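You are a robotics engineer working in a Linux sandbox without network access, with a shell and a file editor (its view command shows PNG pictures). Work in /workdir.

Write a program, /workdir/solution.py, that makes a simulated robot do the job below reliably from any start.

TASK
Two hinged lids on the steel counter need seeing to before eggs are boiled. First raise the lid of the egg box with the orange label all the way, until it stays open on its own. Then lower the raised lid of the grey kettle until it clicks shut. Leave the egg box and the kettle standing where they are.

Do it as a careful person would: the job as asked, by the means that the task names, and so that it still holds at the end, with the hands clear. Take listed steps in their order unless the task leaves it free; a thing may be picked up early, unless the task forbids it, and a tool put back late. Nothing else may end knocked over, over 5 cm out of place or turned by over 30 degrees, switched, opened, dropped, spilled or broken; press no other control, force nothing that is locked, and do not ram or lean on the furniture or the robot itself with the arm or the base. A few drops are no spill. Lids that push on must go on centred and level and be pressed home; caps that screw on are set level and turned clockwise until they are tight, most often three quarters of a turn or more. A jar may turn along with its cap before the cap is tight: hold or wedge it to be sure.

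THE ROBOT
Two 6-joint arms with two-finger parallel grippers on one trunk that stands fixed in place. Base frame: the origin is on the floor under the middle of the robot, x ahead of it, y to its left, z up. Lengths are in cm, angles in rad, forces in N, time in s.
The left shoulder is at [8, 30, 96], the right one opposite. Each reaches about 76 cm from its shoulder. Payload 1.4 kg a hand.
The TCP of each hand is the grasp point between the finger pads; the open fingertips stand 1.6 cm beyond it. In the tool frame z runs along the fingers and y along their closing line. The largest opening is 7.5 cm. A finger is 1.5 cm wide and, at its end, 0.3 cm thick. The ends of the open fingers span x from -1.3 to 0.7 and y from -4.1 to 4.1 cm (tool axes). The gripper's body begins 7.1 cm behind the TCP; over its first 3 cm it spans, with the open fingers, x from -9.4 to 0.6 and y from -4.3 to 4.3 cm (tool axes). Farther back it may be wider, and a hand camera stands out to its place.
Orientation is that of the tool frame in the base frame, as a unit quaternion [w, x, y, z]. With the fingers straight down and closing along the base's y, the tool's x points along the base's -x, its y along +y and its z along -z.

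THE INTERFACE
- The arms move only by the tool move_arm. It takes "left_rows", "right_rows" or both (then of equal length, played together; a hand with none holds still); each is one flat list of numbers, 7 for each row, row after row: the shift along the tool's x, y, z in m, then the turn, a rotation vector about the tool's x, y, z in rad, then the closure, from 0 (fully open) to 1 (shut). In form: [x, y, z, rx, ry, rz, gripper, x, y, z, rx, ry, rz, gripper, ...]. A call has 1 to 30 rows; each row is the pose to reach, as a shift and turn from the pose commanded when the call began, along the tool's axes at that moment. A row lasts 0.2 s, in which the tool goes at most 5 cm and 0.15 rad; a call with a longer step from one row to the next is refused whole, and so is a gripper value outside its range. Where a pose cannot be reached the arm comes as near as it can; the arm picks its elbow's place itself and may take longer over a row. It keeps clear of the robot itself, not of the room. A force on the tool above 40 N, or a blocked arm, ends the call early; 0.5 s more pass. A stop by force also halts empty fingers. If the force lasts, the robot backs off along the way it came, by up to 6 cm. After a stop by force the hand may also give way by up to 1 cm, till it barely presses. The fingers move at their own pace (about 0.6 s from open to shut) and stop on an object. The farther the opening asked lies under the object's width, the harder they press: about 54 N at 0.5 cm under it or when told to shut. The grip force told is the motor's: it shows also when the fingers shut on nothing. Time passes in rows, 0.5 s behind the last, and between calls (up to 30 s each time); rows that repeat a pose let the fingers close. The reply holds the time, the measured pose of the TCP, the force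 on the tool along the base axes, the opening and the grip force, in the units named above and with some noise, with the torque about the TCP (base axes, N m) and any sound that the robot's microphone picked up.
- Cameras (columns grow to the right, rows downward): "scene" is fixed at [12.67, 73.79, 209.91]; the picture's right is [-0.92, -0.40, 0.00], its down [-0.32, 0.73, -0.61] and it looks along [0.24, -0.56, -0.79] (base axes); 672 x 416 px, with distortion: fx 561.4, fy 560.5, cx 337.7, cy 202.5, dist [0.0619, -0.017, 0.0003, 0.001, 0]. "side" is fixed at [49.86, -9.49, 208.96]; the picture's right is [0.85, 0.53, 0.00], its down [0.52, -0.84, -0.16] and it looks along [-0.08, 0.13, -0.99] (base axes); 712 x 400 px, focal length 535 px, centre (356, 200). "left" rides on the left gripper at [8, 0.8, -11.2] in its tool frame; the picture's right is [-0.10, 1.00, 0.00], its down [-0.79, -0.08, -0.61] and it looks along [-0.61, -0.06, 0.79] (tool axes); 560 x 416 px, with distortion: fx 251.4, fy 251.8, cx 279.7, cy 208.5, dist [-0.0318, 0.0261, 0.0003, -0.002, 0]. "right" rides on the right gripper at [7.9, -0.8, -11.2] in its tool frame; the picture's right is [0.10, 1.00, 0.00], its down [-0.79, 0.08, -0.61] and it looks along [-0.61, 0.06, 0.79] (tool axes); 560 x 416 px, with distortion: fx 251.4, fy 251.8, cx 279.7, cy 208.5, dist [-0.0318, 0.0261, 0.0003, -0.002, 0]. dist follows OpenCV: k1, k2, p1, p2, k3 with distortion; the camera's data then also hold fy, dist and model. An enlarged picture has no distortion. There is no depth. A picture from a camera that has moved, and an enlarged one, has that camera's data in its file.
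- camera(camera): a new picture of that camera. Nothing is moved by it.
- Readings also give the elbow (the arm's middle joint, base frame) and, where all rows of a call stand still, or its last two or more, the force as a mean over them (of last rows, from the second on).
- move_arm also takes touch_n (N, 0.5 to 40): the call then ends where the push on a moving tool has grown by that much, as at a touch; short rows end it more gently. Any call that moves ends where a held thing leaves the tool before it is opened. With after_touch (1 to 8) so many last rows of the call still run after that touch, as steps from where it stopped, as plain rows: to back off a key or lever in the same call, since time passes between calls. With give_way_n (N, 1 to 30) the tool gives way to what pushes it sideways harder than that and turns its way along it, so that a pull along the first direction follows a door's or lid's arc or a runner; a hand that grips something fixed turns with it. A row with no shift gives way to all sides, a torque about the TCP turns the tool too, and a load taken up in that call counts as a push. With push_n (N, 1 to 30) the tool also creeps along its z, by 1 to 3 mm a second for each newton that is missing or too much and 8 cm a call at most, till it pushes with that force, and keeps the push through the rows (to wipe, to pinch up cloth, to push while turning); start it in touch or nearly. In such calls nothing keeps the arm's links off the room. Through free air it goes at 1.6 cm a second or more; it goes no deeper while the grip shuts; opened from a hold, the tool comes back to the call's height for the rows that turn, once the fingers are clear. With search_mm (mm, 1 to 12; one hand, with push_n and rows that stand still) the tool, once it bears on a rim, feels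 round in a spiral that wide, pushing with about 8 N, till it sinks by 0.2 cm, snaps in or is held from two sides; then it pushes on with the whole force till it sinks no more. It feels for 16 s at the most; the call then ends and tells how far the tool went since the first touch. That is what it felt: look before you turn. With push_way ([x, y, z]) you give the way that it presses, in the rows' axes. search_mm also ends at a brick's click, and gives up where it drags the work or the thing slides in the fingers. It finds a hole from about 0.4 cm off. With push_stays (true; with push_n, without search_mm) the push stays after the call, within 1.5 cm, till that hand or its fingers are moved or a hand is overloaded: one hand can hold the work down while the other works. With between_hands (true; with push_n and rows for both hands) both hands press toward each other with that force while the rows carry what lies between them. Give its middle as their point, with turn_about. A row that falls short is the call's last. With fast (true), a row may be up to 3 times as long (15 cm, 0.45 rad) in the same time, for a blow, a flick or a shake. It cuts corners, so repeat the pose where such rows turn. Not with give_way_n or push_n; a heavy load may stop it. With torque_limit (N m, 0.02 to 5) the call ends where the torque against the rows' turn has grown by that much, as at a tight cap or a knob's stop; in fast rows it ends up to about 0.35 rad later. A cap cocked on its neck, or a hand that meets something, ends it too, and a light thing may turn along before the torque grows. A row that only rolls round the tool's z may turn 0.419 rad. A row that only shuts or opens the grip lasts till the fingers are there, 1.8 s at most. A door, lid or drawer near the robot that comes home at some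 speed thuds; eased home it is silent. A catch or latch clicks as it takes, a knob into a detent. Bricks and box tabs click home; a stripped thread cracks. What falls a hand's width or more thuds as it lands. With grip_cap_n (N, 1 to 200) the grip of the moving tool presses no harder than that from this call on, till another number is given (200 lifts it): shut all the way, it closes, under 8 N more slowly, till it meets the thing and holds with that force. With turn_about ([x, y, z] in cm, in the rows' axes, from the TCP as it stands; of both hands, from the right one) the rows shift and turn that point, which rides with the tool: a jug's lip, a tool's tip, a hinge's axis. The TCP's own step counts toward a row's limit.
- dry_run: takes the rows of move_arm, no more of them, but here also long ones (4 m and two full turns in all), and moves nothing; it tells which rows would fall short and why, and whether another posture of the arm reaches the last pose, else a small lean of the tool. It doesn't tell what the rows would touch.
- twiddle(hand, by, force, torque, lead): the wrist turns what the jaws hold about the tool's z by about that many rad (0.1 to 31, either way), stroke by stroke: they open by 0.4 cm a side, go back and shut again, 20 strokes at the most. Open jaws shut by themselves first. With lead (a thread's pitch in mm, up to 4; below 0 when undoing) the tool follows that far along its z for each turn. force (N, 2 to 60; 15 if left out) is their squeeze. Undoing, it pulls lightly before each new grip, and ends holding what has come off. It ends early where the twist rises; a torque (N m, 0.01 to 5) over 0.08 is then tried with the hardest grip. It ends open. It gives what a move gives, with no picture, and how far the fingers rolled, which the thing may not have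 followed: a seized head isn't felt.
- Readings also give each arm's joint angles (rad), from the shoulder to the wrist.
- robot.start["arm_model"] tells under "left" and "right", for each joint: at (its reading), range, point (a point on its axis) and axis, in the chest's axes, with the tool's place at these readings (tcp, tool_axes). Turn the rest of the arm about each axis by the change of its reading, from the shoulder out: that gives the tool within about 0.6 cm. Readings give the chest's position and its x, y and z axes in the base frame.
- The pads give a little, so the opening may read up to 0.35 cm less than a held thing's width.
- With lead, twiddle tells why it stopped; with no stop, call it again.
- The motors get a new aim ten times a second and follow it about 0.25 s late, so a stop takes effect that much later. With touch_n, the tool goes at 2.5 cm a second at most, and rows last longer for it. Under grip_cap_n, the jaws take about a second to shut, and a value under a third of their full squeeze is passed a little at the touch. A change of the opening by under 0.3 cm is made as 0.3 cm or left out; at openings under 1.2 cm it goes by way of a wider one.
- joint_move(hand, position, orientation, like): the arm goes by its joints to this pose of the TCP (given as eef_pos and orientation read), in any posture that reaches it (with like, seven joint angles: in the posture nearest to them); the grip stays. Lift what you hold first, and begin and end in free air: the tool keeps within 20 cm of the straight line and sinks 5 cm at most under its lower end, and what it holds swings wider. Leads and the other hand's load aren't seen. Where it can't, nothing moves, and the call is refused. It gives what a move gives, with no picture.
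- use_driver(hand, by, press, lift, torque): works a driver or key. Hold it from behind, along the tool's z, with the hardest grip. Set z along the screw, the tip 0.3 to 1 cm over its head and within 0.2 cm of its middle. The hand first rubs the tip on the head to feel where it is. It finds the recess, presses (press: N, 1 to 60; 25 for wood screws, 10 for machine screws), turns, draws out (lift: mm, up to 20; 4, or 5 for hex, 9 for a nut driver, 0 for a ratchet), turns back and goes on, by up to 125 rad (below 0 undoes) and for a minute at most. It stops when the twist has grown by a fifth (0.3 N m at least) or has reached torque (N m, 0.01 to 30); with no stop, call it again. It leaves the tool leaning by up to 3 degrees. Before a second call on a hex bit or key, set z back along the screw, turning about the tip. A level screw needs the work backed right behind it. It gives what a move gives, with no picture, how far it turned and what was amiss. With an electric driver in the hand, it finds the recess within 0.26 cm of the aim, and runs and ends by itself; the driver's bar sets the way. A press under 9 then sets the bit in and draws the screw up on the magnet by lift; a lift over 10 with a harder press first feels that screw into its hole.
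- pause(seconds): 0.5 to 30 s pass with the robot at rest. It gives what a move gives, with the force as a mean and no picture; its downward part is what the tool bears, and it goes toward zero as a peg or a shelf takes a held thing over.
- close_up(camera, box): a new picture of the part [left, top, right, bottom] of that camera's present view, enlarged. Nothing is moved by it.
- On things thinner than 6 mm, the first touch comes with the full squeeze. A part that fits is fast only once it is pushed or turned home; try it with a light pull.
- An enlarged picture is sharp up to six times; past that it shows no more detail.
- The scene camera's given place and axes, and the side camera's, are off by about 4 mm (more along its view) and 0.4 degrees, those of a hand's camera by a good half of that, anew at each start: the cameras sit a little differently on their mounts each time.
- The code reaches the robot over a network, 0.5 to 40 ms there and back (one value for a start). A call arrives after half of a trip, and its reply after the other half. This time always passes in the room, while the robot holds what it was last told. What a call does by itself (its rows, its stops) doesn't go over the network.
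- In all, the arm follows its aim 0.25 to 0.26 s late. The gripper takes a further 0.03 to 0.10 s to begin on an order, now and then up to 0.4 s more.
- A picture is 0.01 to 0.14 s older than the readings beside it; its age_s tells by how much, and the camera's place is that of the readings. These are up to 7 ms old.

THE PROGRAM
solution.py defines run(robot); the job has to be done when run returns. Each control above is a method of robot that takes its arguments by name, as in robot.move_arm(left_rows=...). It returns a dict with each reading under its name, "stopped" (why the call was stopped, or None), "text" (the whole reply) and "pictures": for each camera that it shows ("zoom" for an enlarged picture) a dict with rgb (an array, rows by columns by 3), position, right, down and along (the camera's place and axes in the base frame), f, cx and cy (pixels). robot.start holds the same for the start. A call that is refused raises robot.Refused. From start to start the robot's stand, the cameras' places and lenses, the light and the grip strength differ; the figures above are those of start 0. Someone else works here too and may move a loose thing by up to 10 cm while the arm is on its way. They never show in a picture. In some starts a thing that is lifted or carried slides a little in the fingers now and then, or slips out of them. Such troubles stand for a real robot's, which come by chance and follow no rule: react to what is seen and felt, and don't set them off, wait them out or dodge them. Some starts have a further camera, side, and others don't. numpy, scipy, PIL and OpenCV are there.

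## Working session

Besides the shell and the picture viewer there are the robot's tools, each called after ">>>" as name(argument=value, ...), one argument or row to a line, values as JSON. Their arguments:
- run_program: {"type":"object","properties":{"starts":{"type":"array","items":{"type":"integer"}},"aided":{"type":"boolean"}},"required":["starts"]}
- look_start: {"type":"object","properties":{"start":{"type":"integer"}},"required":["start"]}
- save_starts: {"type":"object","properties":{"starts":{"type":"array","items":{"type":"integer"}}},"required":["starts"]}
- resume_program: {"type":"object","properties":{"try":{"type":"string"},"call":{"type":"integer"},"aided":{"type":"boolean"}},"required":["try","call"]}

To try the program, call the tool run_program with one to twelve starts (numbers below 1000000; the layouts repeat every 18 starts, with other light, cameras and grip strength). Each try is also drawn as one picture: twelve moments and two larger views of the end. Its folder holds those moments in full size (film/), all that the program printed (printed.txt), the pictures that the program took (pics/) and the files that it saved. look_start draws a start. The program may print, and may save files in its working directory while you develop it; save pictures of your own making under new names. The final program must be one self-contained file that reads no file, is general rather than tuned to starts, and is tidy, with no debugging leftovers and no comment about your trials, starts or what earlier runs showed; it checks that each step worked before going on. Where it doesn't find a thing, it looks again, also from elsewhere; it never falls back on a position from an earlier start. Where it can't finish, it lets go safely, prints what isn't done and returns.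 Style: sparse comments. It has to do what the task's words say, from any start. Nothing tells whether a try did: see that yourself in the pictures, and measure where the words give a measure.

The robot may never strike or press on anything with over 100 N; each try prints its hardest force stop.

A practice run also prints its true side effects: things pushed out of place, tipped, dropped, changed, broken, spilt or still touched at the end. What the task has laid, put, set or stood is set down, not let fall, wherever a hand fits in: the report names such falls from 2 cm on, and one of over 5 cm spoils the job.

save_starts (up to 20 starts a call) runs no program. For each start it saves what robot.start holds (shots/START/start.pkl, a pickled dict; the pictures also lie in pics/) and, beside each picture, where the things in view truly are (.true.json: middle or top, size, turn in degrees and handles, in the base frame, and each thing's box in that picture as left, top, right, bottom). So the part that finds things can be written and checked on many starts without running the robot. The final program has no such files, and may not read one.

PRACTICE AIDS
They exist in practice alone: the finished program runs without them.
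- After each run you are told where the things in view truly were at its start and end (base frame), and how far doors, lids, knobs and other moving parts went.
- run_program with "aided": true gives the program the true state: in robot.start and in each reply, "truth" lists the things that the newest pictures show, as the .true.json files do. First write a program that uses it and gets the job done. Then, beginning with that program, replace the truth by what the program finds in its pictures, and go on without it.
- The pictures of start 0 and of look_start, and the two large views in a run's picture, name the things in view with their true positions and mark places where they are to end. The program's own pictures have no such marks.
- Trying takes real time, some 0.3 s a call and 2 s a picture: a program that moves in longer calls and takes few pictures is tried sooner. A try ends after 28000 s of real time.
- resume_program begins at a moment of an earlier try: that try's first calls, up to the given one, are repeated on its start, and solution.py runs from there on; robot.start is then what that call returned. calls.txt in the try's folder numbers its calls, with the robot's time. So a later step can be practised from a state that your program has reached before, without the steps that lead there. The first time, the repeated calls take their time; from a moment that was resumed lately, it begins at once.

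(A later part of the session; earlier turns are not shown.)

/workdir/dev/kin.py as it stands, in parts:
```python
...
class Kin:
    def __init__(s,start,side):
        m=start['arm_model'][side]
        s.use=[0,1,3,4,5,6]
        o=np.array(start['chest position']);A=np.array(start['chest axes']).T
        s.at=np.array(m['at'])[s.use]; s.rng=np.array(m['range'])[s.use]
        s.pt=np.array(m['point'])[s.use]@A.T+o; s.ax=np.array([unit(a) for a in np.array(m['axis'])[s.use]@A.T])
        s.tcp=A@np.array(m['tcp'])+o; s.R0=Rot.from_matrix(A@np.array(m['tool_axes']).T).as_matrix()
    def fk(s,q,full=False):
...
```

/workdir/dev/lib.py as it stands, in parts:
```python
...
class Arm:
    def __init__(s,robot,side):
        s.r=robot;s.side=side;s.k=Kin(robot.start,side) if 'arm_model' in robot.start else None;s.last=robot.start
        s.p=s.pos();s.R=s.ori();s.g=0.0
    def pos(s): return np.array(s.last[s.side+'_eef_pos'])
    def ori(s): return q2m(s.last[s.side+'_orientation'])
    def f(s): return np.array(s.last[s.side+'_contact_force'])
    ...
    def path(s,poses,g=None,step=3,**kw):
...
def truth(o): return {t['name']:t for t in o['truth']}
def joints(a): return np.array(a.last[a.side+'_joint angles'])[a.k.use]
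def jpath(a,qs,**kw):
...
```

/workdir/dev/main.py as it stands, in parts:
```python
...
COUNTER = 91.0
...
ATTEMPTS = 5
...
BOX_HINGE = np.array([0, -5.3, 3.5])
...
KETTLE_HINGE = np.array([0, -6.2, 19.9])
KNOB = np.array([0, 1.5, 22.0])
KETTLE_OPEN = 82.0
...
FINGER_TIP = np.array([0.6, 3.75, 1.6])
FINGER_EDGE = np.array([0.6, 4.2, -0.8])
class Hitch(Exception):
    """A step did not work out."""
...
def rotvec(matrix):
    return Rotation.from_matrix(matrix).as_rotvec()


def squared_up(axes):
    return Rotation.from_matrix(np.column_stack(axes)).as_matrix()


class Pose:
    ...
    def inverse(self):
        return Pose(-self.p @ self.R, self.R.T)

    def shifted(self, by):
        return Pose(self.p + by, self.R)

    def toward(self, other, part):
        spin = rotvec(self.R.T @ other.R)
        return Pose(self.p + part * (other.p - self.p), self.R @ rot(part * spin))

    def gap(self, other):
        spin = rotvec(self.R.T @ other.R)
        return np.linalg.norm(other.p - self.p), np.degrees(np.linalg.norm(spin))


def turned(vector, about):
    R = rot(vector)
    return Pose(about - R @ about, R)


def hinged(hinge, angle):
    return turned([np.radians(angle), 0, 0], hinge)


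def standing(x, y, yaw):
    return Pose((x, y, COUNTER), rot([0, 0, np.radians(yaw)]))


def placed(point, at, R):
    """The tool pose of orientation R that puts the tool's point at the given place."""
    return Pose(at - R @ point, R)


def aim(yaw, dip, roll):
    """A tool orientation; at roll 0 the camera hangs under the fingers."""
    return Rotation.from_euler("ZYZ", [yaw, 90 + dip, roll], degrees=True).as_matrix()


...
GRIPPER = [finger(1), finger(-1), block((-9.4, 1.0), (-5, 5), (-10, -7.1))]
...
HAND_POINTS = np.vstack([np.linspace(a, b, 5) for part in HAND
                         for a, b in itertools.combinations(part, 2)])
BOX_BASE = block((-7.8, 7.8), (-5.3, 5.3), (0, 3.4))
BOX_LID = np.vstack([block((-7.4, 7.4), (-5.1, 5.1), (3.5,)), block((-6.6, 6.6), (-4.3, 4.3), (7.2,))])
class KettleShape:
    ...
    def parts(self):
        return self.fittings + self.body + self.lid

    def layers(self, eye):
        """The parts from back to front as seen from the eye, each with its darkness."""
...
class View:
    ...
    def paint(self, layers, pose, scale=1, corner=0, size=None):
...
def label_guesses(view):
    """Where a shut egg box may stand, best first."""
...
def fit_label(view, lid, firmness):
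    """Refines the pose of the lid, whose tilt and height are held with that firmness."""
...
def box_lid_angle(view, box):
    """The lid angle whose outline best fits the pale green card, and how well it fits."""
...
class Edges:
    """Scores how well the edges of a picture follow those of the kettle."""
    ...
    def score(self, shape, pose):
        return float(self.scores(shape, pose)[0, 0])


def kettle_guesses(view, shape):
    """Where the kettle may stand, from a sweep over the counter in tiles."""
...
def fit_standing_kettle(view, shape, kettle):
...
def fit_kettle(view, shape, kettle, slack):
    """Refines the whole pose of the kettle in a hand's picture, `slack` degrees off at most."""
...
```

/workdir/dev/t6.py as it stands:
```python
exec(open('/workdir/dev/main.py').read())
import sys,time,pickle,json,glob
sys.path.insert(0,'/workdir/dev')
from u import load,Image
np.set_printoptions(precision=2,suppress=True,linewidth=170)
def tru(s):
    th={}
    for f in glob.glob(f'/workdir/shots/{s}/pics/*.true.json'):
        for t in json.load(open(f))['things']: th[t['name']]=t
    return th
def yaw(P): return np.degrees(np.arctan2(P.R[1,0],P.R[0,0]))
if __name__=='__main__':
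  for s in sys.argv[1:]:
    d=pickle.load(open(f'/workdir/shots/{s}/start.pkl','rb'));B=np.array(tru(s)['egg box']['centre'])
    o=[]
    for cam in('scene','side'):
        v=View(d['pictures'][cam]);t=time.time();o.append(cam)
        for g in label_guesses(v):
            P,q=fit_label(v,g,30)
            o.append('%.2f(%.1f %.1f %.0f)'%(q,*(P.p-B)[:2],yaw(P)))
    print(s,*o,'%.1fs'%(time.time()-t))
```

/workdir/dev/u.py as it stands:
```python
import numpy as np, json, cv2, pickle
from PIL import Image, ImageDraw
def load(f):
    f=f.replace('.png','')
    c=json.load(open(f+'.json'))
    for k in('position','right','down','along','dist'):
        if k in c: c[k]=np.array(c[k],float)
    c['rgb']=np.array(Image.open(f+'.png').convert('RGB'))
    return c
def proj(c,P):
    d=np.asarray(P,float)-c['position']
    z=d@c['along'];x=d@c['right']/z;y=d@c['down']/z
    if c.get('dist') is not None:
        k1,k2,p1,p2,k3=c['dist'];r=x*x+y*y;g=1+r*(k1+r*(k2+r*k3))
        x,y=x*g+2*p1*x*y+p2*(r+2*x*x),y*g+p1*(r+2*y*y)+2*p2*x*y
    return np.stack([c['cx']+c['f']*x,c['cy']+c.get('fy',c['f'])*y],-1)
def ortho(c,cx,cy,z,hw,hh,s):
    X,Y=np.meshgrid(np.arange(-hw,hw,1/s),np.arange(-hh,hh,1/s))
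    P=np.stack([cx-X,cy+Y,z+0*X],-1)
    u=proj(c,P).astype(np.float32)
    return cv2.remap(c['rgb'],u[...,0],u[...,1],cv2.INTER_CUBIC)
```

```bash
cd /workdir; cp dev/main.py dev/part1.py; cat > dev/part2.py <<'EOF'


def spot_box(view, by_hand):
    """Where the shut egg box stands, or None."""
    fits = [fit_label(view, guess, 1 if by_hand else 30) for guess in label_guesses(view)]
    box, fit = max(fits, key=lambda found: found[1], default=(None, 0))
    return grounded(box, view) if fit > 0.83 else None


def spot_kettle(view, by_hand, lid=KETTLE_OPEN):
    """Where the kettle stands, or None unless one place clearly fits best."""
    shape = KettleShape(lid)
    fits = [fit_kettle(view, shape, guess, 3) if by_hand else fit_standing_kettle(view, shape, guess)
            for guess in kettle_guesses(view, shape)]
    kettle, fit = max(fits, key=lambda found: found[1])
    rival = max([score for other, score in fits if not other.near(kettle, 5, 30)], default=0)
    return grounded(kettle, view) if fit > max(0.42, rival + 0.1) else None


def grounded(seen, view):
    """The place on the counter at the bearing and distance of a thing seen."""
    eye = view.pose.p
    ray = seen.p - eye
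    out = np.sqrt(max(ray @ ray - (eye[2] - COUNTER) ** 2, 0))
    x, y = eye[:2] + ray[:2] * out / (np.linalg.norm(ray[:2]) + 1e-6)
    return standing(x, y, np.degrees(np.arctan2(seen.R[1, 0], seen.R[0, 0])))


# The arms

class Arm:
    FOLDED = np.array([-0.45, 2.0, 1.2, 1.57, 0.0])

    def __init__(self, robot, side):
        self.robot, self.side, self.reply = robot, side, robot.start
        model = robot.start["arm_model"][side]
        chest = Pose(robot.start["chest position"], squared_up(robot.start["chest axes"]))
        self.used = np.ptp(model["range"], axis=1) > 0
        self.zero, self.limits, points, axes = (np.array(model[key], float)[self.used]
                                                for key in ("at", "range", "point", "axis"))
        self.points = chest(points)
        self.axes = axes @ chest.R.T / np.linalg.norm(axes, axis=1, keepdims=True)
        self.tool = chest @ Pose(model["tcp"], squared_up(model["tool_axes"]))
        self.closure, self.clicked, self.out = 0.0, False, False
        self.forget_error()

    def forward(self, joints):
        """The tool's pose at these joint angles, and its Jacobian."""
        link, points, axes = Pose(), [], []
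        for point, axis, angle in zip(self.points, self.axes, joints - self.zero):
            points.append(link(point))
            axes.append(link.R @ axis)
            link = link @ turned(axis * angle, point)
        tool = link @ self.tool
        return tool, np.vstack([np.cross(axes, tool.p - points).T, 20 * np.transpose(axes)])

    def solve(self, goal, joints=None):
        """The joint angles that come nearest to the pose, and what they miss it by."""
        if joints is None:
            ahead = goal.p - self.points[0]
            joints = np.array([-np.arctan2(ahead[1], ahead[0]), 0.4, 1.8, 0, 1.57, 0])
        for _ in range(40):
            tool, jacobian = self.forward(joints)
            miss = np.r_[goal.p - tool.p, 20 * rotvec(goal.R @ tool.R.T)]
            if np.linalg.norm(miss) < 0.05:
                break
            step = np.linalg.solve(jacobian.T @ jacobian + 2 * np.eye(6), jacobian.T @ miss)
            joints = np.clip(joints + step * min(1, 0.4 / abs(step).max()), *self.limits.T)
        return joints, np.linalg.norm(miss)

    def joints(self):
        return np.array(self.reply[self.side + "_joint angles"])[self.used]

    def opening(self):
        return self.reply[self.side + "_grip_width"]

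    def reading(self):
        w, x, y, z = self.reply[self.side + "_orientation"]
        return Pose(self.reply[self.side + "_eef_pos"], Rotation.from_quat([x, y, z, w]).as_matrix())

    def forget_error(self):
        self.shift, self.turn = np.zeros(3), np.eye(3)

    def pose(self):
        """The reading, corrected by what the hand's camera has shown."""
        reading = self.reading()
        return Pose(reading.p + self.shift, self.turn @ reading.R)

    def register(self, seen, known, slack, turn_slack):
        """Corrects the hand's pose so that the thing seen lies where it is known to be."""
        pose, reading = known @ seen.inverse() @ self.pose(), self.reading()
        if not pose.near(self.pose(), slack, turn_slack):
            return False
        self.shift, self.turn = pose.p - reading.p, pose.R @ reading.R.T
        return True

    def look(self):
        picture = self.robot.camera(camera=self.side)["pictures"][self.side]
        view = View(picture, [self.reading()(part) for part in GRIPPER])
        view.pose = self.pose() @ self.reading().inverse() @ view.pose
        return view

    def play(self, path, pace=3.0, **options):
        """Moves by the steps that lead from the present pose through those of the path."""
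        rows = [self.pose()]
        for pose in path:
            start = rows[-1]
            distance, angle = start.gap(pose)
            count = int(max(distance / pace, angle / 7)) + 1
            rows += [start.toward(pose, (i + 1) / count) for i in range(count)]
        rows = [Pose(row.p, self.turn.T @ row.R) for row in rows]
        for first in range(0, len(rows) - 1, 24):
            steps = [rows[first].inverse() @ row for row in rows[first + 1:first + 25]]
            flat = [float(n) for step in steps for n in (*step.p / 100, *rotvec(step.R), self.closure)]
            self.reply = self.robot.move_arm(**{self.side + "_rows": flat}, **options)
            self.clicked |= "click" in str(self.reply.get("heard"))
            if self.reply["stopped"]:
                raise Hitch(f"the {self.side} arm was stopped: {self.reply['stopped']}")

    def reach(self, goal, within=0.3, tries=3, pace=2.0):
        """Goes to the pose, making up for the lag of the soft joints."""
        for i in range(tries):
            pose = self.pose()
            if pose.near(goal, within, 2.5):
                break
            self.play([pose.toward(goal, 0.8) if i else goal], pace)
        if not self.pose().near(goal, 2.5, 12):
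            raise Hitch(f"the {self.side} hand did not get to its goal")

    def grip(self, closure, **options):
        self.closure = closure
        self.play([self.pose()] * 8, **options)

    def sweep(self, start, vias):
        """The tool's poses as the joints go through these angles."""
        poses = []
        for end in vias:
            count = int(abs(end - start).max() / 0.1) + 2
            poses += [self.forward(joints)[0] for joints in np.linspace(start, end, count)[1:]]
            start = end
        return poses

    def swing(self, vias):
        poses = self.sweep(self.joints(), vias)
        self.play([Pose(pose.p + self.shift, self.turn @ pose.R) for pose in poses], 4.0)

    def way_out(self, joints):
        """The postures from the folded arm to these joint angles."""
        return [np.r_[joints[0], self.FOLDED], np.r_[joints[0], self.FOLDED[:2], joints[3:]], joints]

    def travel(self, goal):
        joints, _ = self.solve(goal)
        self.out = True
        self.swing([np.r_[self.joints()[0], self.FOLDED]] + self.way_out(joints))
        self.reach(goal, 1.0, 2)

    def withdraw(self):
        """Lets go, backs out along the fingers, rises and folds the arm."""
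        if self.out:
            if self.closure:
                self.grip(0.0)
            back = self.pose() @ Pose((0, 0, -7))
            if back.p[2] < COUNTER + 28 or back.p[0] > 40:
                self.play([back, back.shifted((0, 0, 5))], 2.0)
            self.swing(self.way_out(self.joints())[1::-1] + [np.r_[0, self.FOLDED]])
            self.out = False


# Ways to come at the lids

class Way:
    """Tool poses for one arm that comes in along a thing's hinge, from one end or the other."""

    def __init__(self, arm, thing, end, yaw, dip):
        self.arm, self.thing, self.end, self.yaw, self.dip = arm, thing, end, yaw, dip

    def in_room(self, pose):
        mirror = np.diag([self.end, 1, 1])
        return self.thing @ Pose(mirror @ pose.p, mirror @ pose.R @ np.diag([1, self.end, 1]))

    def cost(self, obstacles):
        """Grows as the arm nears its limits and the hand nears other things."""
        poses, joints = self.key_poses(), None
        cost = (abs(self.yaw - self.YAWS[0]) + abs(self.dip - self.DIPS[0])) / 20
        for pose in list(poses):
            first = joints is None
            joints, miss = self.arm.solve(pose, joints)
            if miss > 5:
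                return np.inf
            room = np.minimum(joints - self.arm.limits[:, 0], self.arm.limits[:, 1] - joints)
            cost += 5 * miss + 8 * np.maximum(0.2 - room, 0).sum()
            if first:
                folded, *vias = self.arm.way_out(joints)
                poses += self.arm.sweep(folded, vias)[::3]
        points = np.vstack([pose(HAND_POINTS) for pose in poses])
        gap = min([(points @ planes[:, :3].T + planes[:, 3]).max(1).min() for planes in obstacles], default=9)
        return cost + 2 * max(2 - gap, 0) ** 2

    @classmethod
    def best(cls, arms, thing, obstacles):
        obstacles = [ConvexHull(part).equations for part in obstacles]
        ways = [cls(arm, thing, *choice) for arm in arms
                for choice in itertools.product((1, -1), cls.YAWS, cls.DIPS)]
        costs = [way.cost(obstacles) for way in ways]
        if min(costs) > 30:
            raise Hitch("no arm can get at it")
        return ways[np.argmin(costs)]


class BoxWay(Way):
    YAWS, DIPS = (-3,), (25, 18, 33, 42)

    def at(self, point, place):
        return self.in_room(placed(point, place, aim(self.yaw, self.dip, -90)))

    def lookout(self, y=3):
        return self.at(FINGER_TIP, np.array([-10, y, 15]))

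    def tab(self, angle, out=5.4, under=0.0):
        """The lower finger's edge under the tab of the lid at that angle."""
        sink = 1.5 * np.tan(np.radians(self.dip))
        return self.at(FINGER_TIP, hinged(BOX_HINGE, angle)((-0.5, out, 3.7 - under)) - (0, 0, sink))

    def rim(self, angle):
        """The same edge across the side rim of the lid at that angle."""
        return self.at(FINGER_EDGE, hinged(BOX_HINGE, angle)((-7.5, 3.2, 3.5)))

    def key_poses(self):
        return [self.lookout(), self.tab(0, 7, 0.9), self.tab(30), self.tab(60),
                self.rim(50), self.rim(135), self.lookout(-7)]


class KettleWay(Way):
    YAWS, DIPS = (-10, -25, 5, -40, 20, 35), (15, 25)

    def knob(self, angle, back=0.0):
        """The fingers round the knob of the lid at that angle, or that far short of it."""
        grip = placed(np.array([0, 0, 0.6 + back]), KNOB, aim(self.yaw, self.dip, 0))
        return self.in_room(hinged(KETTLE_HINGE, angle) @ grip)

    def key_poses(self):
        return [self.knob(KETTLE_OPEN, 14), self.knob(KETTLE_OPEN), self.knob(40), self.knob(0), self.knob(0, 9)]


# The job

class Job:
    def __init__(self, robot):
        self.robot = robot
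        self.arms = [Arm(robot, side) for side in ("left", "right")]
        self.cameras = [name for name in ("side", "scene") if name in robot.start["pictures"]]
        self.places = {"egg box": None, "kettle": None}
        self.box_lid = 0.0

    def take_in(self, names, views, by_hand=False):
        """Notes where the views show these things, and returns the names of those not shown."""
        names = list(names)
        for view in views:
            for name in list(names):
                place = (spot_box if name == "egg box" else spot_kettle)(view, by_hand)
                if place is not None:
                    self.places[name] = place
                    names.remove(name)
            if not names:
                break
        return names

    def fixed_views(self):
        return (View(self.robot.camera(camera=name)["pictures"][name]) for name in self.cameras)

    def find(self, *names):
        """Looks with the fixed cameras, then with the hands for what has no known place."""
        lost = [name for name in self.take_in(names, self.fixed_views()) if self.places[name] is None]
        for arm, inward in zip(self.arms, (-1, 1)):
            for yaw, dip in ((25, 50), (45, 55), (5, 60)):
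                if lost:
                    arm.forget_error()
                    post = Pose((30, -22 * inward, COUNTER + 36), aim(yaw * inward, dip, 0))
                    (arm.reach if arm.out else arm.travel)(post)
                    lost = self.take_in(lost, [arm.look()], by_hand=True)
            arm.withdraw()
        if names[0] in lost:
            raise Hitch(f"the {names[0]} was not found")

    def confirm(self, name, arm, view, seen, fits, slack):
        """Lines the hand up with a thing as seen; one that is missing or has moved ends the attempt."""
        if not fits:
            self.places[name] = None
            raise Hitch(f"the {name} is not where it was")
        if not arm.register(seen, self.places[name], slack, 15):
            self.places[name] = grounded(seen, view)
            raise Hitch(f"the {name} has moved")

    def check_unmoved(self, name):
        before = self.places[name]
        self.take_in([name], self.fixed_views())
        if before is not None and not before.near(self.places[name], 3.5, 20):
            raise Hitch(f"the {name} has moved")

    def track_box(self, arm, angles=None, slack=2.0):
        """Measures the lid's angle by its label, given the angles at which it may be."""
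        box, view = self.places["egg box"], arm.look()
        guesses = [box @ hinged(BOX_HINGE, angle) for angle in angles or [self.box_lid]]
        lid, fit = max((fit_label(view, guess, 1) for guess in guesses), key=lambda found: found[1])
        if fit < 0.9:
            fits = [fit_label(view, guess, 1) for guess in label_guesses(view)]
            lid, fit = max(fits + [(lid, fit)], key=lambda found: found[1])
        if fit > 0.85 and (angles or self.box_lid):
            self.box_lid = np.degrees(rotvec(box.R.T @ lid.R)[0])
        self.confirm("egg box", arm, view, lid @ hinged(BOX_HINGE, -self.box_lid), fit > 0.85, slack)

    def lift_tab(self, way):
        """Sets a finger under the tab and lifts until the lid is at 60 degrees or stays behind."""
        arm, start = way.arm, self.box_lid
        for out, under, within in ((7.2, -4, 0.4), (7.0, 0.9, 0.15), (6.0, 0.9, 0.1),
                                   (5.4, 0.9, 0.1), (5.0, 0.9, 0.1)):
            arm.reach(way.tab(start, out, under), within, 4)
            self.track_box(arm)
        goal = start
        while goal < 60 and self.box_lid > goal - 7:
            goal += 5 if goal < start + 20 else 10
            arm.reach(way.tab(goal), 0.15)
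            self.track_box(arm, [goal, self.box_lid])
        arm.reach(way.tab(goal, 7.2, 1.0), 0.5, 2)

    def open_box(self):
        self.find(*(["kettle"] if self.box_lid > 3 and self.places["egg box"] else ["egg box", "kettle"]))
        box, kettle = self.places["egg box"], self.places["kettle"]
        way = BoxWay.best(self.arms, box, [kettle(part) for part in KettleShape(KETTLE_OPEN).parts()] if kettle else [])
        arm = way.arm
        arm.travel(way.lookout())
        self.check_unmoved("kettle")
        if self.box_lid < 50:
            self.track_box(arm, slack=4.5)
        for _ in range(3):
            if self.box_lid < 50:
                self.lift_tab(way)
        if self.box_lid < 50:
            raise Hitch("the finger lost the tab of the lid")
        for _ in range(2):
            start = min(self.box_lid, 100) - 15
            arm.reach(way.rim(start), 0.4)
            for angles in np.array_split(np.linspace(start, 138, 13)[1:], 3):
                arm.play([way.rim(angle) for angle in angles], 1.0)
                arm.reach(way.rim(angles[-1]), 0.4, 2)
            self.box_lid = 138
            arm.play([arm.pose().shifted((0, 0, 5))], 2.0)
            arm.reach(way.lookout(-7), 0.8, 2)
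            angle, fit = box_lid_angle(arm.look(), box)
            if fit < 0.4:
                raise Hitch("the lid of the egg box could not be made out")
            self.box_lid = angle
            if angle >= 130:
                return
            arm.reach(way.lookout(), 0.8, 2)
        raise Hitch("the lid of the egg box did not stay open")

    def track_kettle(self, arm, lid, slack):
        view = arm.look()
        seen, fit = fit_kettle(view, KettleShape(lid), self.places["kettle"], 3 * slack)
        self.confirm("kettle", arm, view, seen, fit > 0.42, slack)

    def kettle_lid_angle(self, arm):
        """The lid angle that fits the hand's picture best, or None where no kettle shows."""
        view = arm.look()
        seen, fit = max((fit_kettle(view, KettleShape(lid), self.places["kettle"], 6) for lid in (0, KETTLE_OPEN)),
                        key=lambda found: found[1])
        edges = Edges(view, 0.7, 1.2)
        return max(range(0, 90, 2), key=lambda lid: edges.score(KettleShape(lid), seen)) if fit > 0.42 else None

    def shut_kettle(self):
        self.find("kettle")
        box = self.places["egg box"]
        obstacles = [box(BOX_BASE), (box @ hinged(BOX_HINGE, self.box_lid))(BOX_LID)] if box else []
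        way = KettleWay.best(self.arms, self.places["kettle"], obstacles)
        arm = way.arm
        arm.forget_error()
        arm.travel(way.knob(KETTLE_OPEN, 14))
        self.track_kettle(arm, KETTLE_OPEN, 4.5)
        for back in (9, 4.5):
            arm.reach(way.knob(KETTLE_OPEN, back), 0.2)
            self.track_kettle(arm, KETTLE_OPEN, 2.5)
        arm.reach(way.knob(KETTLE_OPEN), 0.15, 4, 1.0)
        arm.clicked = False
        arm.grip(1.0, grip_cap_n=8)
        if arm.opening() > 1.2:
            for angles in np.split(np.linspace(KETTLE_OPEN, 6, 19)[1:], 3):
                arm.play([way.knob(angle) for angle in angles], 0.8)
            for angle in (2, -1, -3):
                if not arm.clicked:
                    arm.play([way.knob(angle)], 0.4)
        arm.grip(0.0)
        arm.play([arm.pose() @ Pose((0, 0, -9))], 2.0)
        angle = self.kettle_lid_angle(arm)
        if angle is None or angle > (8 if arm.clicked else 2):
            raise Hitch("the lid of the kettle was not seen shut")

    def attempt(self, step):
        """Runs a step until it works out; returns None then, or else what went wrong."""
        trouble = None
        for _ in range(ATTEMPTS):
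            try:
                step()
                trouble = None
            except (Hitch, self.robot.Refused) as hitch:
                trouble = str(hitch)
                print("Hitch:", trouble)
            for arm in self.arms:
                arm.withdraw()
            if trouble is None:
                break
        return trouble


def run(robot):
    job = Job(robot)
    trouble = job.attempt(job.open_box)
    if trouble:
        print(f"Not done: the egg box is not open and the kettle is not shut ({trouble}).")
        return
    trouble = job.attempt(job.shut_kettle)
    print(f"Not done: the kettle is not shut ({trouble})." if trouble
          else "Done: the egg box is open and the kettle is shut.")
EOF
python3 - <<'EOF'
s=open('/workdir/dev/part1.py').read()
s=s.replace('''        return np.linalg.norm(other.p - self.p), np.degrees(np.linalg.norm(spin))
''','''        return np.linalg.norm(other.p - self.p), np.degrees(np.linalg.norm(spin))

    def near(self, other, distance, angle):
        return all(np.less(self.gap(other), (distance, angle)))
''')
open('/workdir/dev/main.py','w').write(s+open('/workdir/dev/part2.py').read())
EOF
rm dev/part1.py dev/part2.py
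cat > dev/t8.py <<'EOF'
exec(open('/workdir/dev/t6.py').read().split("if __name__")[0])
class R: pass
r=R();r.start=pickle.load(open('/workdir/shots/1/start.pkl','rb'))
arms=[Arm(r,s) for s in('left','right')]
def show(cls,T,obs):
    t=time.time();O=[ConvexHull(p).equations for p in obs]
    W=[cls(a,T,*c) for a in arms for c in itertools.product((1,-1),cls.YAWS,cls.DIPS)];C=[w.cost(O) for w in W];i=int(np.argmin(C));w=W[i]
    return w,C[i],time.time()-t
if __name__=='__main__':
  a=arms[0];print('folded',a.forward(np.r_[0,a.FOLDED])[0].p)
  for B,K in(((53,-7),(55,22)),((58,-17),(60,12)),((53,-17),(55,12))):
    for cls,T,obs in((BoxWay,standing(*B,0),[standing(*K,0)(p) for p in KettleShape(82).parts()]),(KettleWay,standing(*K,0),[standing(*B,0)(BOX_BASE)])):
        w,c,t=show(cls,T,obs);print(cls.__name__,T.p,w.arm.side,w.end,w.yaw,w.dip,'%.2f %.1fs'%(c,t));q=None
        for P in w.key_poses():
            f=q is None;q,e=w.arm.solve(P,q);print('    ',P.p,q,'%.2f'%e)
            if f:
                v=w.arm.way_out(q);print('   path',*[np.round(p.p).astype(int) for p in w.arm.sweep(v[0],v[1:])[::3]])
EOF
python3 dev/t8.py
```

```text
folded [ 25.98  29.99 102.4 ]
BoxWay [53. -7. 91.] right 1 -3 25 0.33 0.7s
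     [ 43.17  -3.41 110.07] [ 0.96  0.23  1.57  0.49  2.45 -0.98] 0.01
   path [ 20 -13 103] [ 27 -13 106] [ 32 -14 111] [ 34 -16 117] [ 38 -11 116] [ 42  -5 112]
     [52.67  0.59 97.18] [ 0.84  0.66  1.49  0.06  2.36 -1.09] 0.01
     [ 52.67  -2.54 103.4 ] [ 0.8   0.5   1.49  0.2   2.32 -1.12] 0.02
     [ 52.67  -6.53 107.24] [ 0.73  0.37  1.53  0.25  2.27 -1.17] 0.01
     [ 48.03  -6.37 104.48] [ 0.81  0.27  1.77  0.16  2.33 -1.11] 0.01
     [ 48.03 -17.84 103.98] [ 0.57 -0.01  2.13 -0.03  2.12 -1.28] 0.00
     [ 43.17 -13.41 110.07] [ 0.77 -0.08  1.93  0.32  2.3  -1.14] 0.00
KettleWay [55. 22. 91.] left 1 -10 15 0.36 0.6s
     [ 41.11  11.39 121.77] [ 0.92  0.03  1.52  0.5   2.68 -1.05] 0.00
   path [ 20  14 103] [ 27  15 106] [ 31  17 110] [ 34  19 116] [ 35  19 120] [ 40  13 122]
     [ 54.43  14.65 118.94] [ 0.61  0.27  1.4   0.2   2.4  -1.25] 0.01
     [ 54.43  20.33 117.64] [ 0.37  0.1   1.46  0.34  1.96 -0.59] 0.01
     [ 54.43  23.6  113.16] [ 0.11 -0.01  1.78  0.07  1.51 -0.02] 0.00
     [ 45.87  25.11 115.48] [ 0.09 -0.33  1.95  0.22  1.49 -0.02] 0.04
BoxWay [ 58. -17.  91.] right 1 -3 25 0.44 0.5s
     [ 48.17 -13.41 110.07] [ 0.67  0.06  1.81  0.26  2.21 -1.21] 0.00
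   path [ 24 -17 103] [ 30 -17 106] [ 35 -18 110] [ 38 -19 115] [ 39 -20 120] [ 44 -17 116] [ 48 -13 110]
     [57.67 -9.41 97.18] [ 0.61  0.55  1.7  -0.14  2.16 -1.25] 0.01
     [ 57.67 -12.54 103.4 ] [ 0.55  0.4   1.66  0.02  2.11 -1.29] 0.02
     [ 57.67 -16.53 107.24] [ 0.47  0.3   1.65  0.11  2.04 -1.33] 0.01
     [ 53.03 -16.37 104.48] [ 0.53  0.17  1.91 -0.01  2.09 -1.3 ] 0.01
     [ 53.03 -27.84 103.98] [ 0.22  0.02  2.12 -0.12  1.82 -1.45] 0.00
     [ 48.17 -23.41 110.07] [ 0.41 -0.15  2.03  0.17  1.98 -1.37] 0.04
KettleWay [60. 12. 91.] left 1 -10 15 0.62 0.6s
     [ 46.11   1.39 121.77] [ 0.97  0.53  0.85  0.71  2.73 -0.99] 0.01
   path [ 19  14 103] [ 25  15 105] [ 30  17 109] [ 32  20 114] [ 33  20 119] [ 37  15 122] [ 40  10 123] [ 44   5 123]
     [ 59.43   4.65 118.94] [ 0.71  0.85  0.47  0.59  2.49 -1.2 ] 0.03
     [ 59.43  10.33 117.64] [ 0.54  0.51  0.91  0.51  2.12 -0.53] 0.03
     [ 59.43  13.6  113.16] [0.34 0.26 1.46 0.11 1.73 0.04] 0.00
     [ 50.87  15.11 115.48] [ 0.39 -0.06  1.73  0.17  1.78  0.06] 0.05
BoxWay [ 53. -17.  91.] right 1 -3 25 0.38 0.6s
     [ 43.17 -13.41 110.07] [ 0.77 -0.08  1.93  0.32  2.3  -1.14] 0.03
   path [ 23 -16 103] [ 29 -16 106] [ 34 -16 110] [ 37 -17 116] [ 39 -17 117] [ 43 -13 110]
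     [52.67 -9.41 97.18] [ 0.68  0.41  1.9  -0.18  2.22 -1.21] 0.02
     [ 52.67 -12.54 103.4 ] [ 0.62  0.25  1.86 -0.    2.17 -1.25] 0.01
     [ 52.67 -16.53 107.24] [ 0.53  0.14  1.85  0.1   2.09 -1.3 ] 0.01
     [ 48.03 -16.37 104.48] [ 0.6   0.02  2.08  0.    2.16 -1.26] 0.01
     [ 48.03 -27.84 103.98] [ 0.26 -0.17  2.29 -0.1   1.86 -1.43] 0.00
     [ 43.17 -23.41 110.07] [ 0.48 -0.33  2.15  0.24  2.05 -1.32] 0.00
KettleWay [55. 12. 91.] left 1 -10 15 0.61 0.6s
     [ 41.11   1.39 121.77] [ 1.06  0.44  0.96  0.84  2.81 -0.84] 0.02
   path [ 18  13 103] [ 23  14 105] [ 27  16 108] [ 30  19 112] [ 30  21 117] [ 33  16 120] [ 36  10 122] [ 39   5 122]
     [ 54.43   4.65 118.94] [ 0.78  0.58  0.94  0.42  2.56 -1.16] 0.05
     [ 54.43  10.33 117.64] [ 0.6   0.31  1.2   0.44  2.18 -0.5 ] 0.02
     [ 54.43  13.6  113.16] [0.39 0.08 1.68 0.08 1.78 0.06] 0.00
     [ 45.87  15.11 115.48] [ 0.45 -0.23  1.87  0.2   1.84  0.07] 0.04
```

```bash
cd /workdir; cat > dev/hook.py <<'EOF'


# ---- dev hook
import pickle, time
from PIL import Image
np.set_printoptions(precision=2,suppress=True,linewidth=190)
LOG=open('log.txt','w',buffering=1)
def log(*a): print(*a,file=LOG)
def yaw_of(P): return np.degrees(np.arctan2(P.R[1,0],P.R[0,0]))
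TR={}
def note(reply):
    for t in reply.get('truth') or []: TR[t['name']]=t
def tr():
    o=''
    for n,l in(('egg box','egg box lid'),('kettle','kettle lid')):
        if n in TR and l in TR: o+=' | %s %s y%s t%s lid %s'%(n,TR[n]['centre'],TR[n]['yaw'],TR[n]['tilt'],TR[l]['now'])
    return o
def wrap(cls,name,after):
    f=getattr(cls,name) if cls else globals()[name]
    def g(*a,**k):
        r=f(*a,**k);after(r,*a,**k);return r
    if cls: setattr(cls,name,g)
    else: globals()[name]=g
N=[0]
def overlay(view,layers,pose,tag):
    im=cv2.resize(view.rgb,None,fx=2,fy=2,interpolation=cv2.INTER_CUBIC).clip(0,255)
    m=view.paint(layers,pose,2,0,view.size*2);e=np.hypot(*np.gradient(m))>0.1;im[e]=(255,0,0)
    c=cv2.resize(view.clear,None,fx=2,fy=2);im[np.hypot(*np.gradient(c))>0.2]=(0,160,255)
    N[0]+=1;Image.fromarray(im.astype(np.uint8)).save('ov%02d_%s.jpg'%(N[0],tag))
def after_fit(r,view,shape,kettle,slack):
    log('    fit_kettle %.2f'%r[1],r[0].p,np.degrees(rotvec(r[0].R)))
    if OVERLAY: overlay(view,shape.layers(r[0].inverse()(view.pose.p)),r[0],'k')
    if DUMP: pickle.dump((view.__dict__|{'rgb':view.rgb.astype(np.uint8),'clear':view.clear.astype(np.uint8),'pose':(view.pose.p,view.pose.R)},(kettle.p,kettle.R),(r[0].p,r[0].R),shape.lid[2].mean(0)),open('fit%02d.pkl'%N[0],'wb'))
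wrap(None,'fit_kettle',after_fit)
LAST=[0]
def after_label(r,*a): LAST[0]=max(LAST[0],r[1])
wrap(None,'fit_label',after_label)
def after_reg(r,arm,seen,known,*a):
    log('  reg',r,'ncc %.2f'%LAST[0],'lid %.1f'%JOB[0].box_lid,'d',arm.shift,'E',np.degrees(rotvec(arm.turn)),'tip',known.inverse()(arm.pose()(FINGER_TIP if known is JOB[0].places['egg box'] else [0,0,0])),tr());LAST[0]=0
wrap(Arm,'register',after_reg)
def after_play(r,arm,path,*a,**k):
    note(arm.reply)
    if VERBOSE or arm.closure or arm.reply.get('heard'):
        log('      play t%.1f'%arm.reply['time_s'],'err',arm.pose().p-path[-1].p,np.degrees(rotvec(arm.pose().R@path[-1].R.T)),'w',arm.opening(),'F',arm.reply[arm.side+'_contact_force'],arm.reply.get('heard'),[k for k in arm.reply if 'reach' in k],tr())
wrap(Arm,'play',after_play)
wrap(None,'box_lid_angle',lambda r,view,box:(log('  box_lid_angle',r,tr()),OVERLAY and overlay(view,[(BOX_LID,1)],box@hinged(BOX_HINGE,r[0]),'b')))
wrap(Job,'kettle_lid_angle',lambda r,*a:log('  kettle_lid_angle',r,tr()))
wrap(Job,'take_in',lambda r,job,*a,**k:log('take_in',a[0],k,'missing',r,{n:p and np.round([*p.p[:2],yaw_of(p)],1).tolist() for n,p in job.places.items()},tr()))
_best=Way.best.__func__
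def best(cls,arms,thing,obs):
    w=_best(cls,arms,thing,obs);log('way',cls.__name__,w.arm.side,w.end,w.yaw,w.dip,'cost %.1f'%w.cost([ConvexHull(p).equations for p in obs]));return w
Way.best=classmethod(best)
JOB=[None]
def after_init(r,job,robot):
    JOB[0]=job;note(robot.start)
    if NOSIDE: job.cameras=['scene']
wrap(Job,'__init__',after_init)
_hi=Hitch.__init__
def hi(self,*a): _hi(self,*a);log('HITCH',*a,tr())
Hitch.__init__=hi
EOF
cat > dev/build.sh <<'EOF'
#!/bin/bash
# build.sh [FLAG=1 ...]  |  build.sh final
cd /workdir
if [ "$1" = final ]; then cp dev/main.py solution.py; exit; fi
{ cat dev/main.py; echo; echo "OVERLAY=DUMP=VERBOSE=NOSIDE=0"; for f in "$@"; do case $f in *.py) ;; *) echo "$f";; esac; done; cat dev/hook.py; for f in "$@"; do case $f in *.py) cat $f;; esac; done; } > solution.py
EOF
chmod +x dev/build.sh; dev/build.sh OVERLAY=1 DUMP=1; python3 -m py_compile solution.py
```

```text
(no output)
```

>>> run_program(
  starts=[1],
  aided=true,
)

```text
start 1: the program ran to its end; ended at 309 s after 367 calls; force stops 0; side effects: none; picture: runs/013_start1/film.png
truly, at the start (base frame, cm): egg box lid middle [58.0, -17.0, 96.9], turned to -0.0 degrees (shut 0.0, open 150.0); kettle lid middle [60.1, 6.7, 116.6], turned to 81.8 degrees (shut 0.0, open 82.0); egg box middle [58.0, -17.0, 92.7], turned -180.0 degrees; kettle switch middle [50.3, 6.5, 93.2], turned to 0.0 degrees (shut 0.0, open 14.0); kettle middle [60.0, 8.9, 100.8], turned -90.0 degrees; mixer bowl middle [64.0, 50.2, 101.2], turned -90.0 degrees; stand mixer beater middle [64.0, 52.0, 102.7], turned to 0.0 degrees (shut 0.0, open 180.0); top sink unit drawer middle [62.5, -2.0, 78.7], slid to 0.0 (shut 0.0, open 47.5); sponge middle [75.0,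 -35.0, 92.6]
truly, at the end (base frame, cm): egg box lid middle [63.0, -31.4, 95.1], turned to 150.0 degrees (shut 0.0, open 150.0); kettle lid middle [61.0, 11.5, 110.9], turned to -0.0 degrees (shut 0.0, open 82.0); egg middle [52.7, -21.2, 94.1], turned 86.0 degrees; egg middle [54.8, -25.8, 94.1], turned 145.0 degrees; egg middle [57.3, -19.1, 94.1], turned -34.0 degrees; egg box middle [58.3, -21.3, 92.7], turned -155.0 degrees; egg middle [59.4, -23.6, 94.1], turned 26.0 degrees; kettle switch middle [51.2, 6.6, 93.2], turned to 0.0 degrees (shut 0.0, open 14.0); egg middle [61.9, -17.0, 94.1], turned -154.0 degrees; egg middle [64.0, -21.5, 94.1], turned -94.0 degrees; kettle middle [60.9, 8.7, 100.8], turned -92.0 degrees; mixer bowl middle [64.0, 50.2, 101.2], turned -90.0 degrees; stand mixer beater middle [64.0, 52.0, 102.7], turned to 0.0 degrees (shut 0.0, open 180.0)
truly, parts that move: egg box lid turns from 0 (shut) to 150 (open) degrees: -0 at the start, -0 to 150 on the way, 150 at the end; kettle lid turns from 0 (shut) to 82 (open) degrees: 81.8 at the start, -0 to 81.8 on the way, -0 at the end; kettle switch turns from 0 (shut) to 14 (open) degrees: 0 at the start, 0 to 0 on the way, 0 at the end; stand mixer beater turns from 0 (shut) to 180 (open) degrees: 0 at the start, 0 to 0 on the way, 0 at the end; top sink unit drawer slides from 0 (shut) to 475 (open) mm: 0 at the start, 0 to 0 on the way, 0 at the end; second sink unit drawer slides from 0 (shut) to 475 (open) mm: 0 at the start, 0 to 0 on the way, 0 at the end; stand mixer speed dial turns from 0 (shut) to 120 (open) degrees: 0 at the start, 0 to 0 on the way, 0 at the end
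Hitch: the finger lost the tab of the lid
Hitch: the finger lost the tab of the lid
Done: the egg box is open and the kettle is shut.
```

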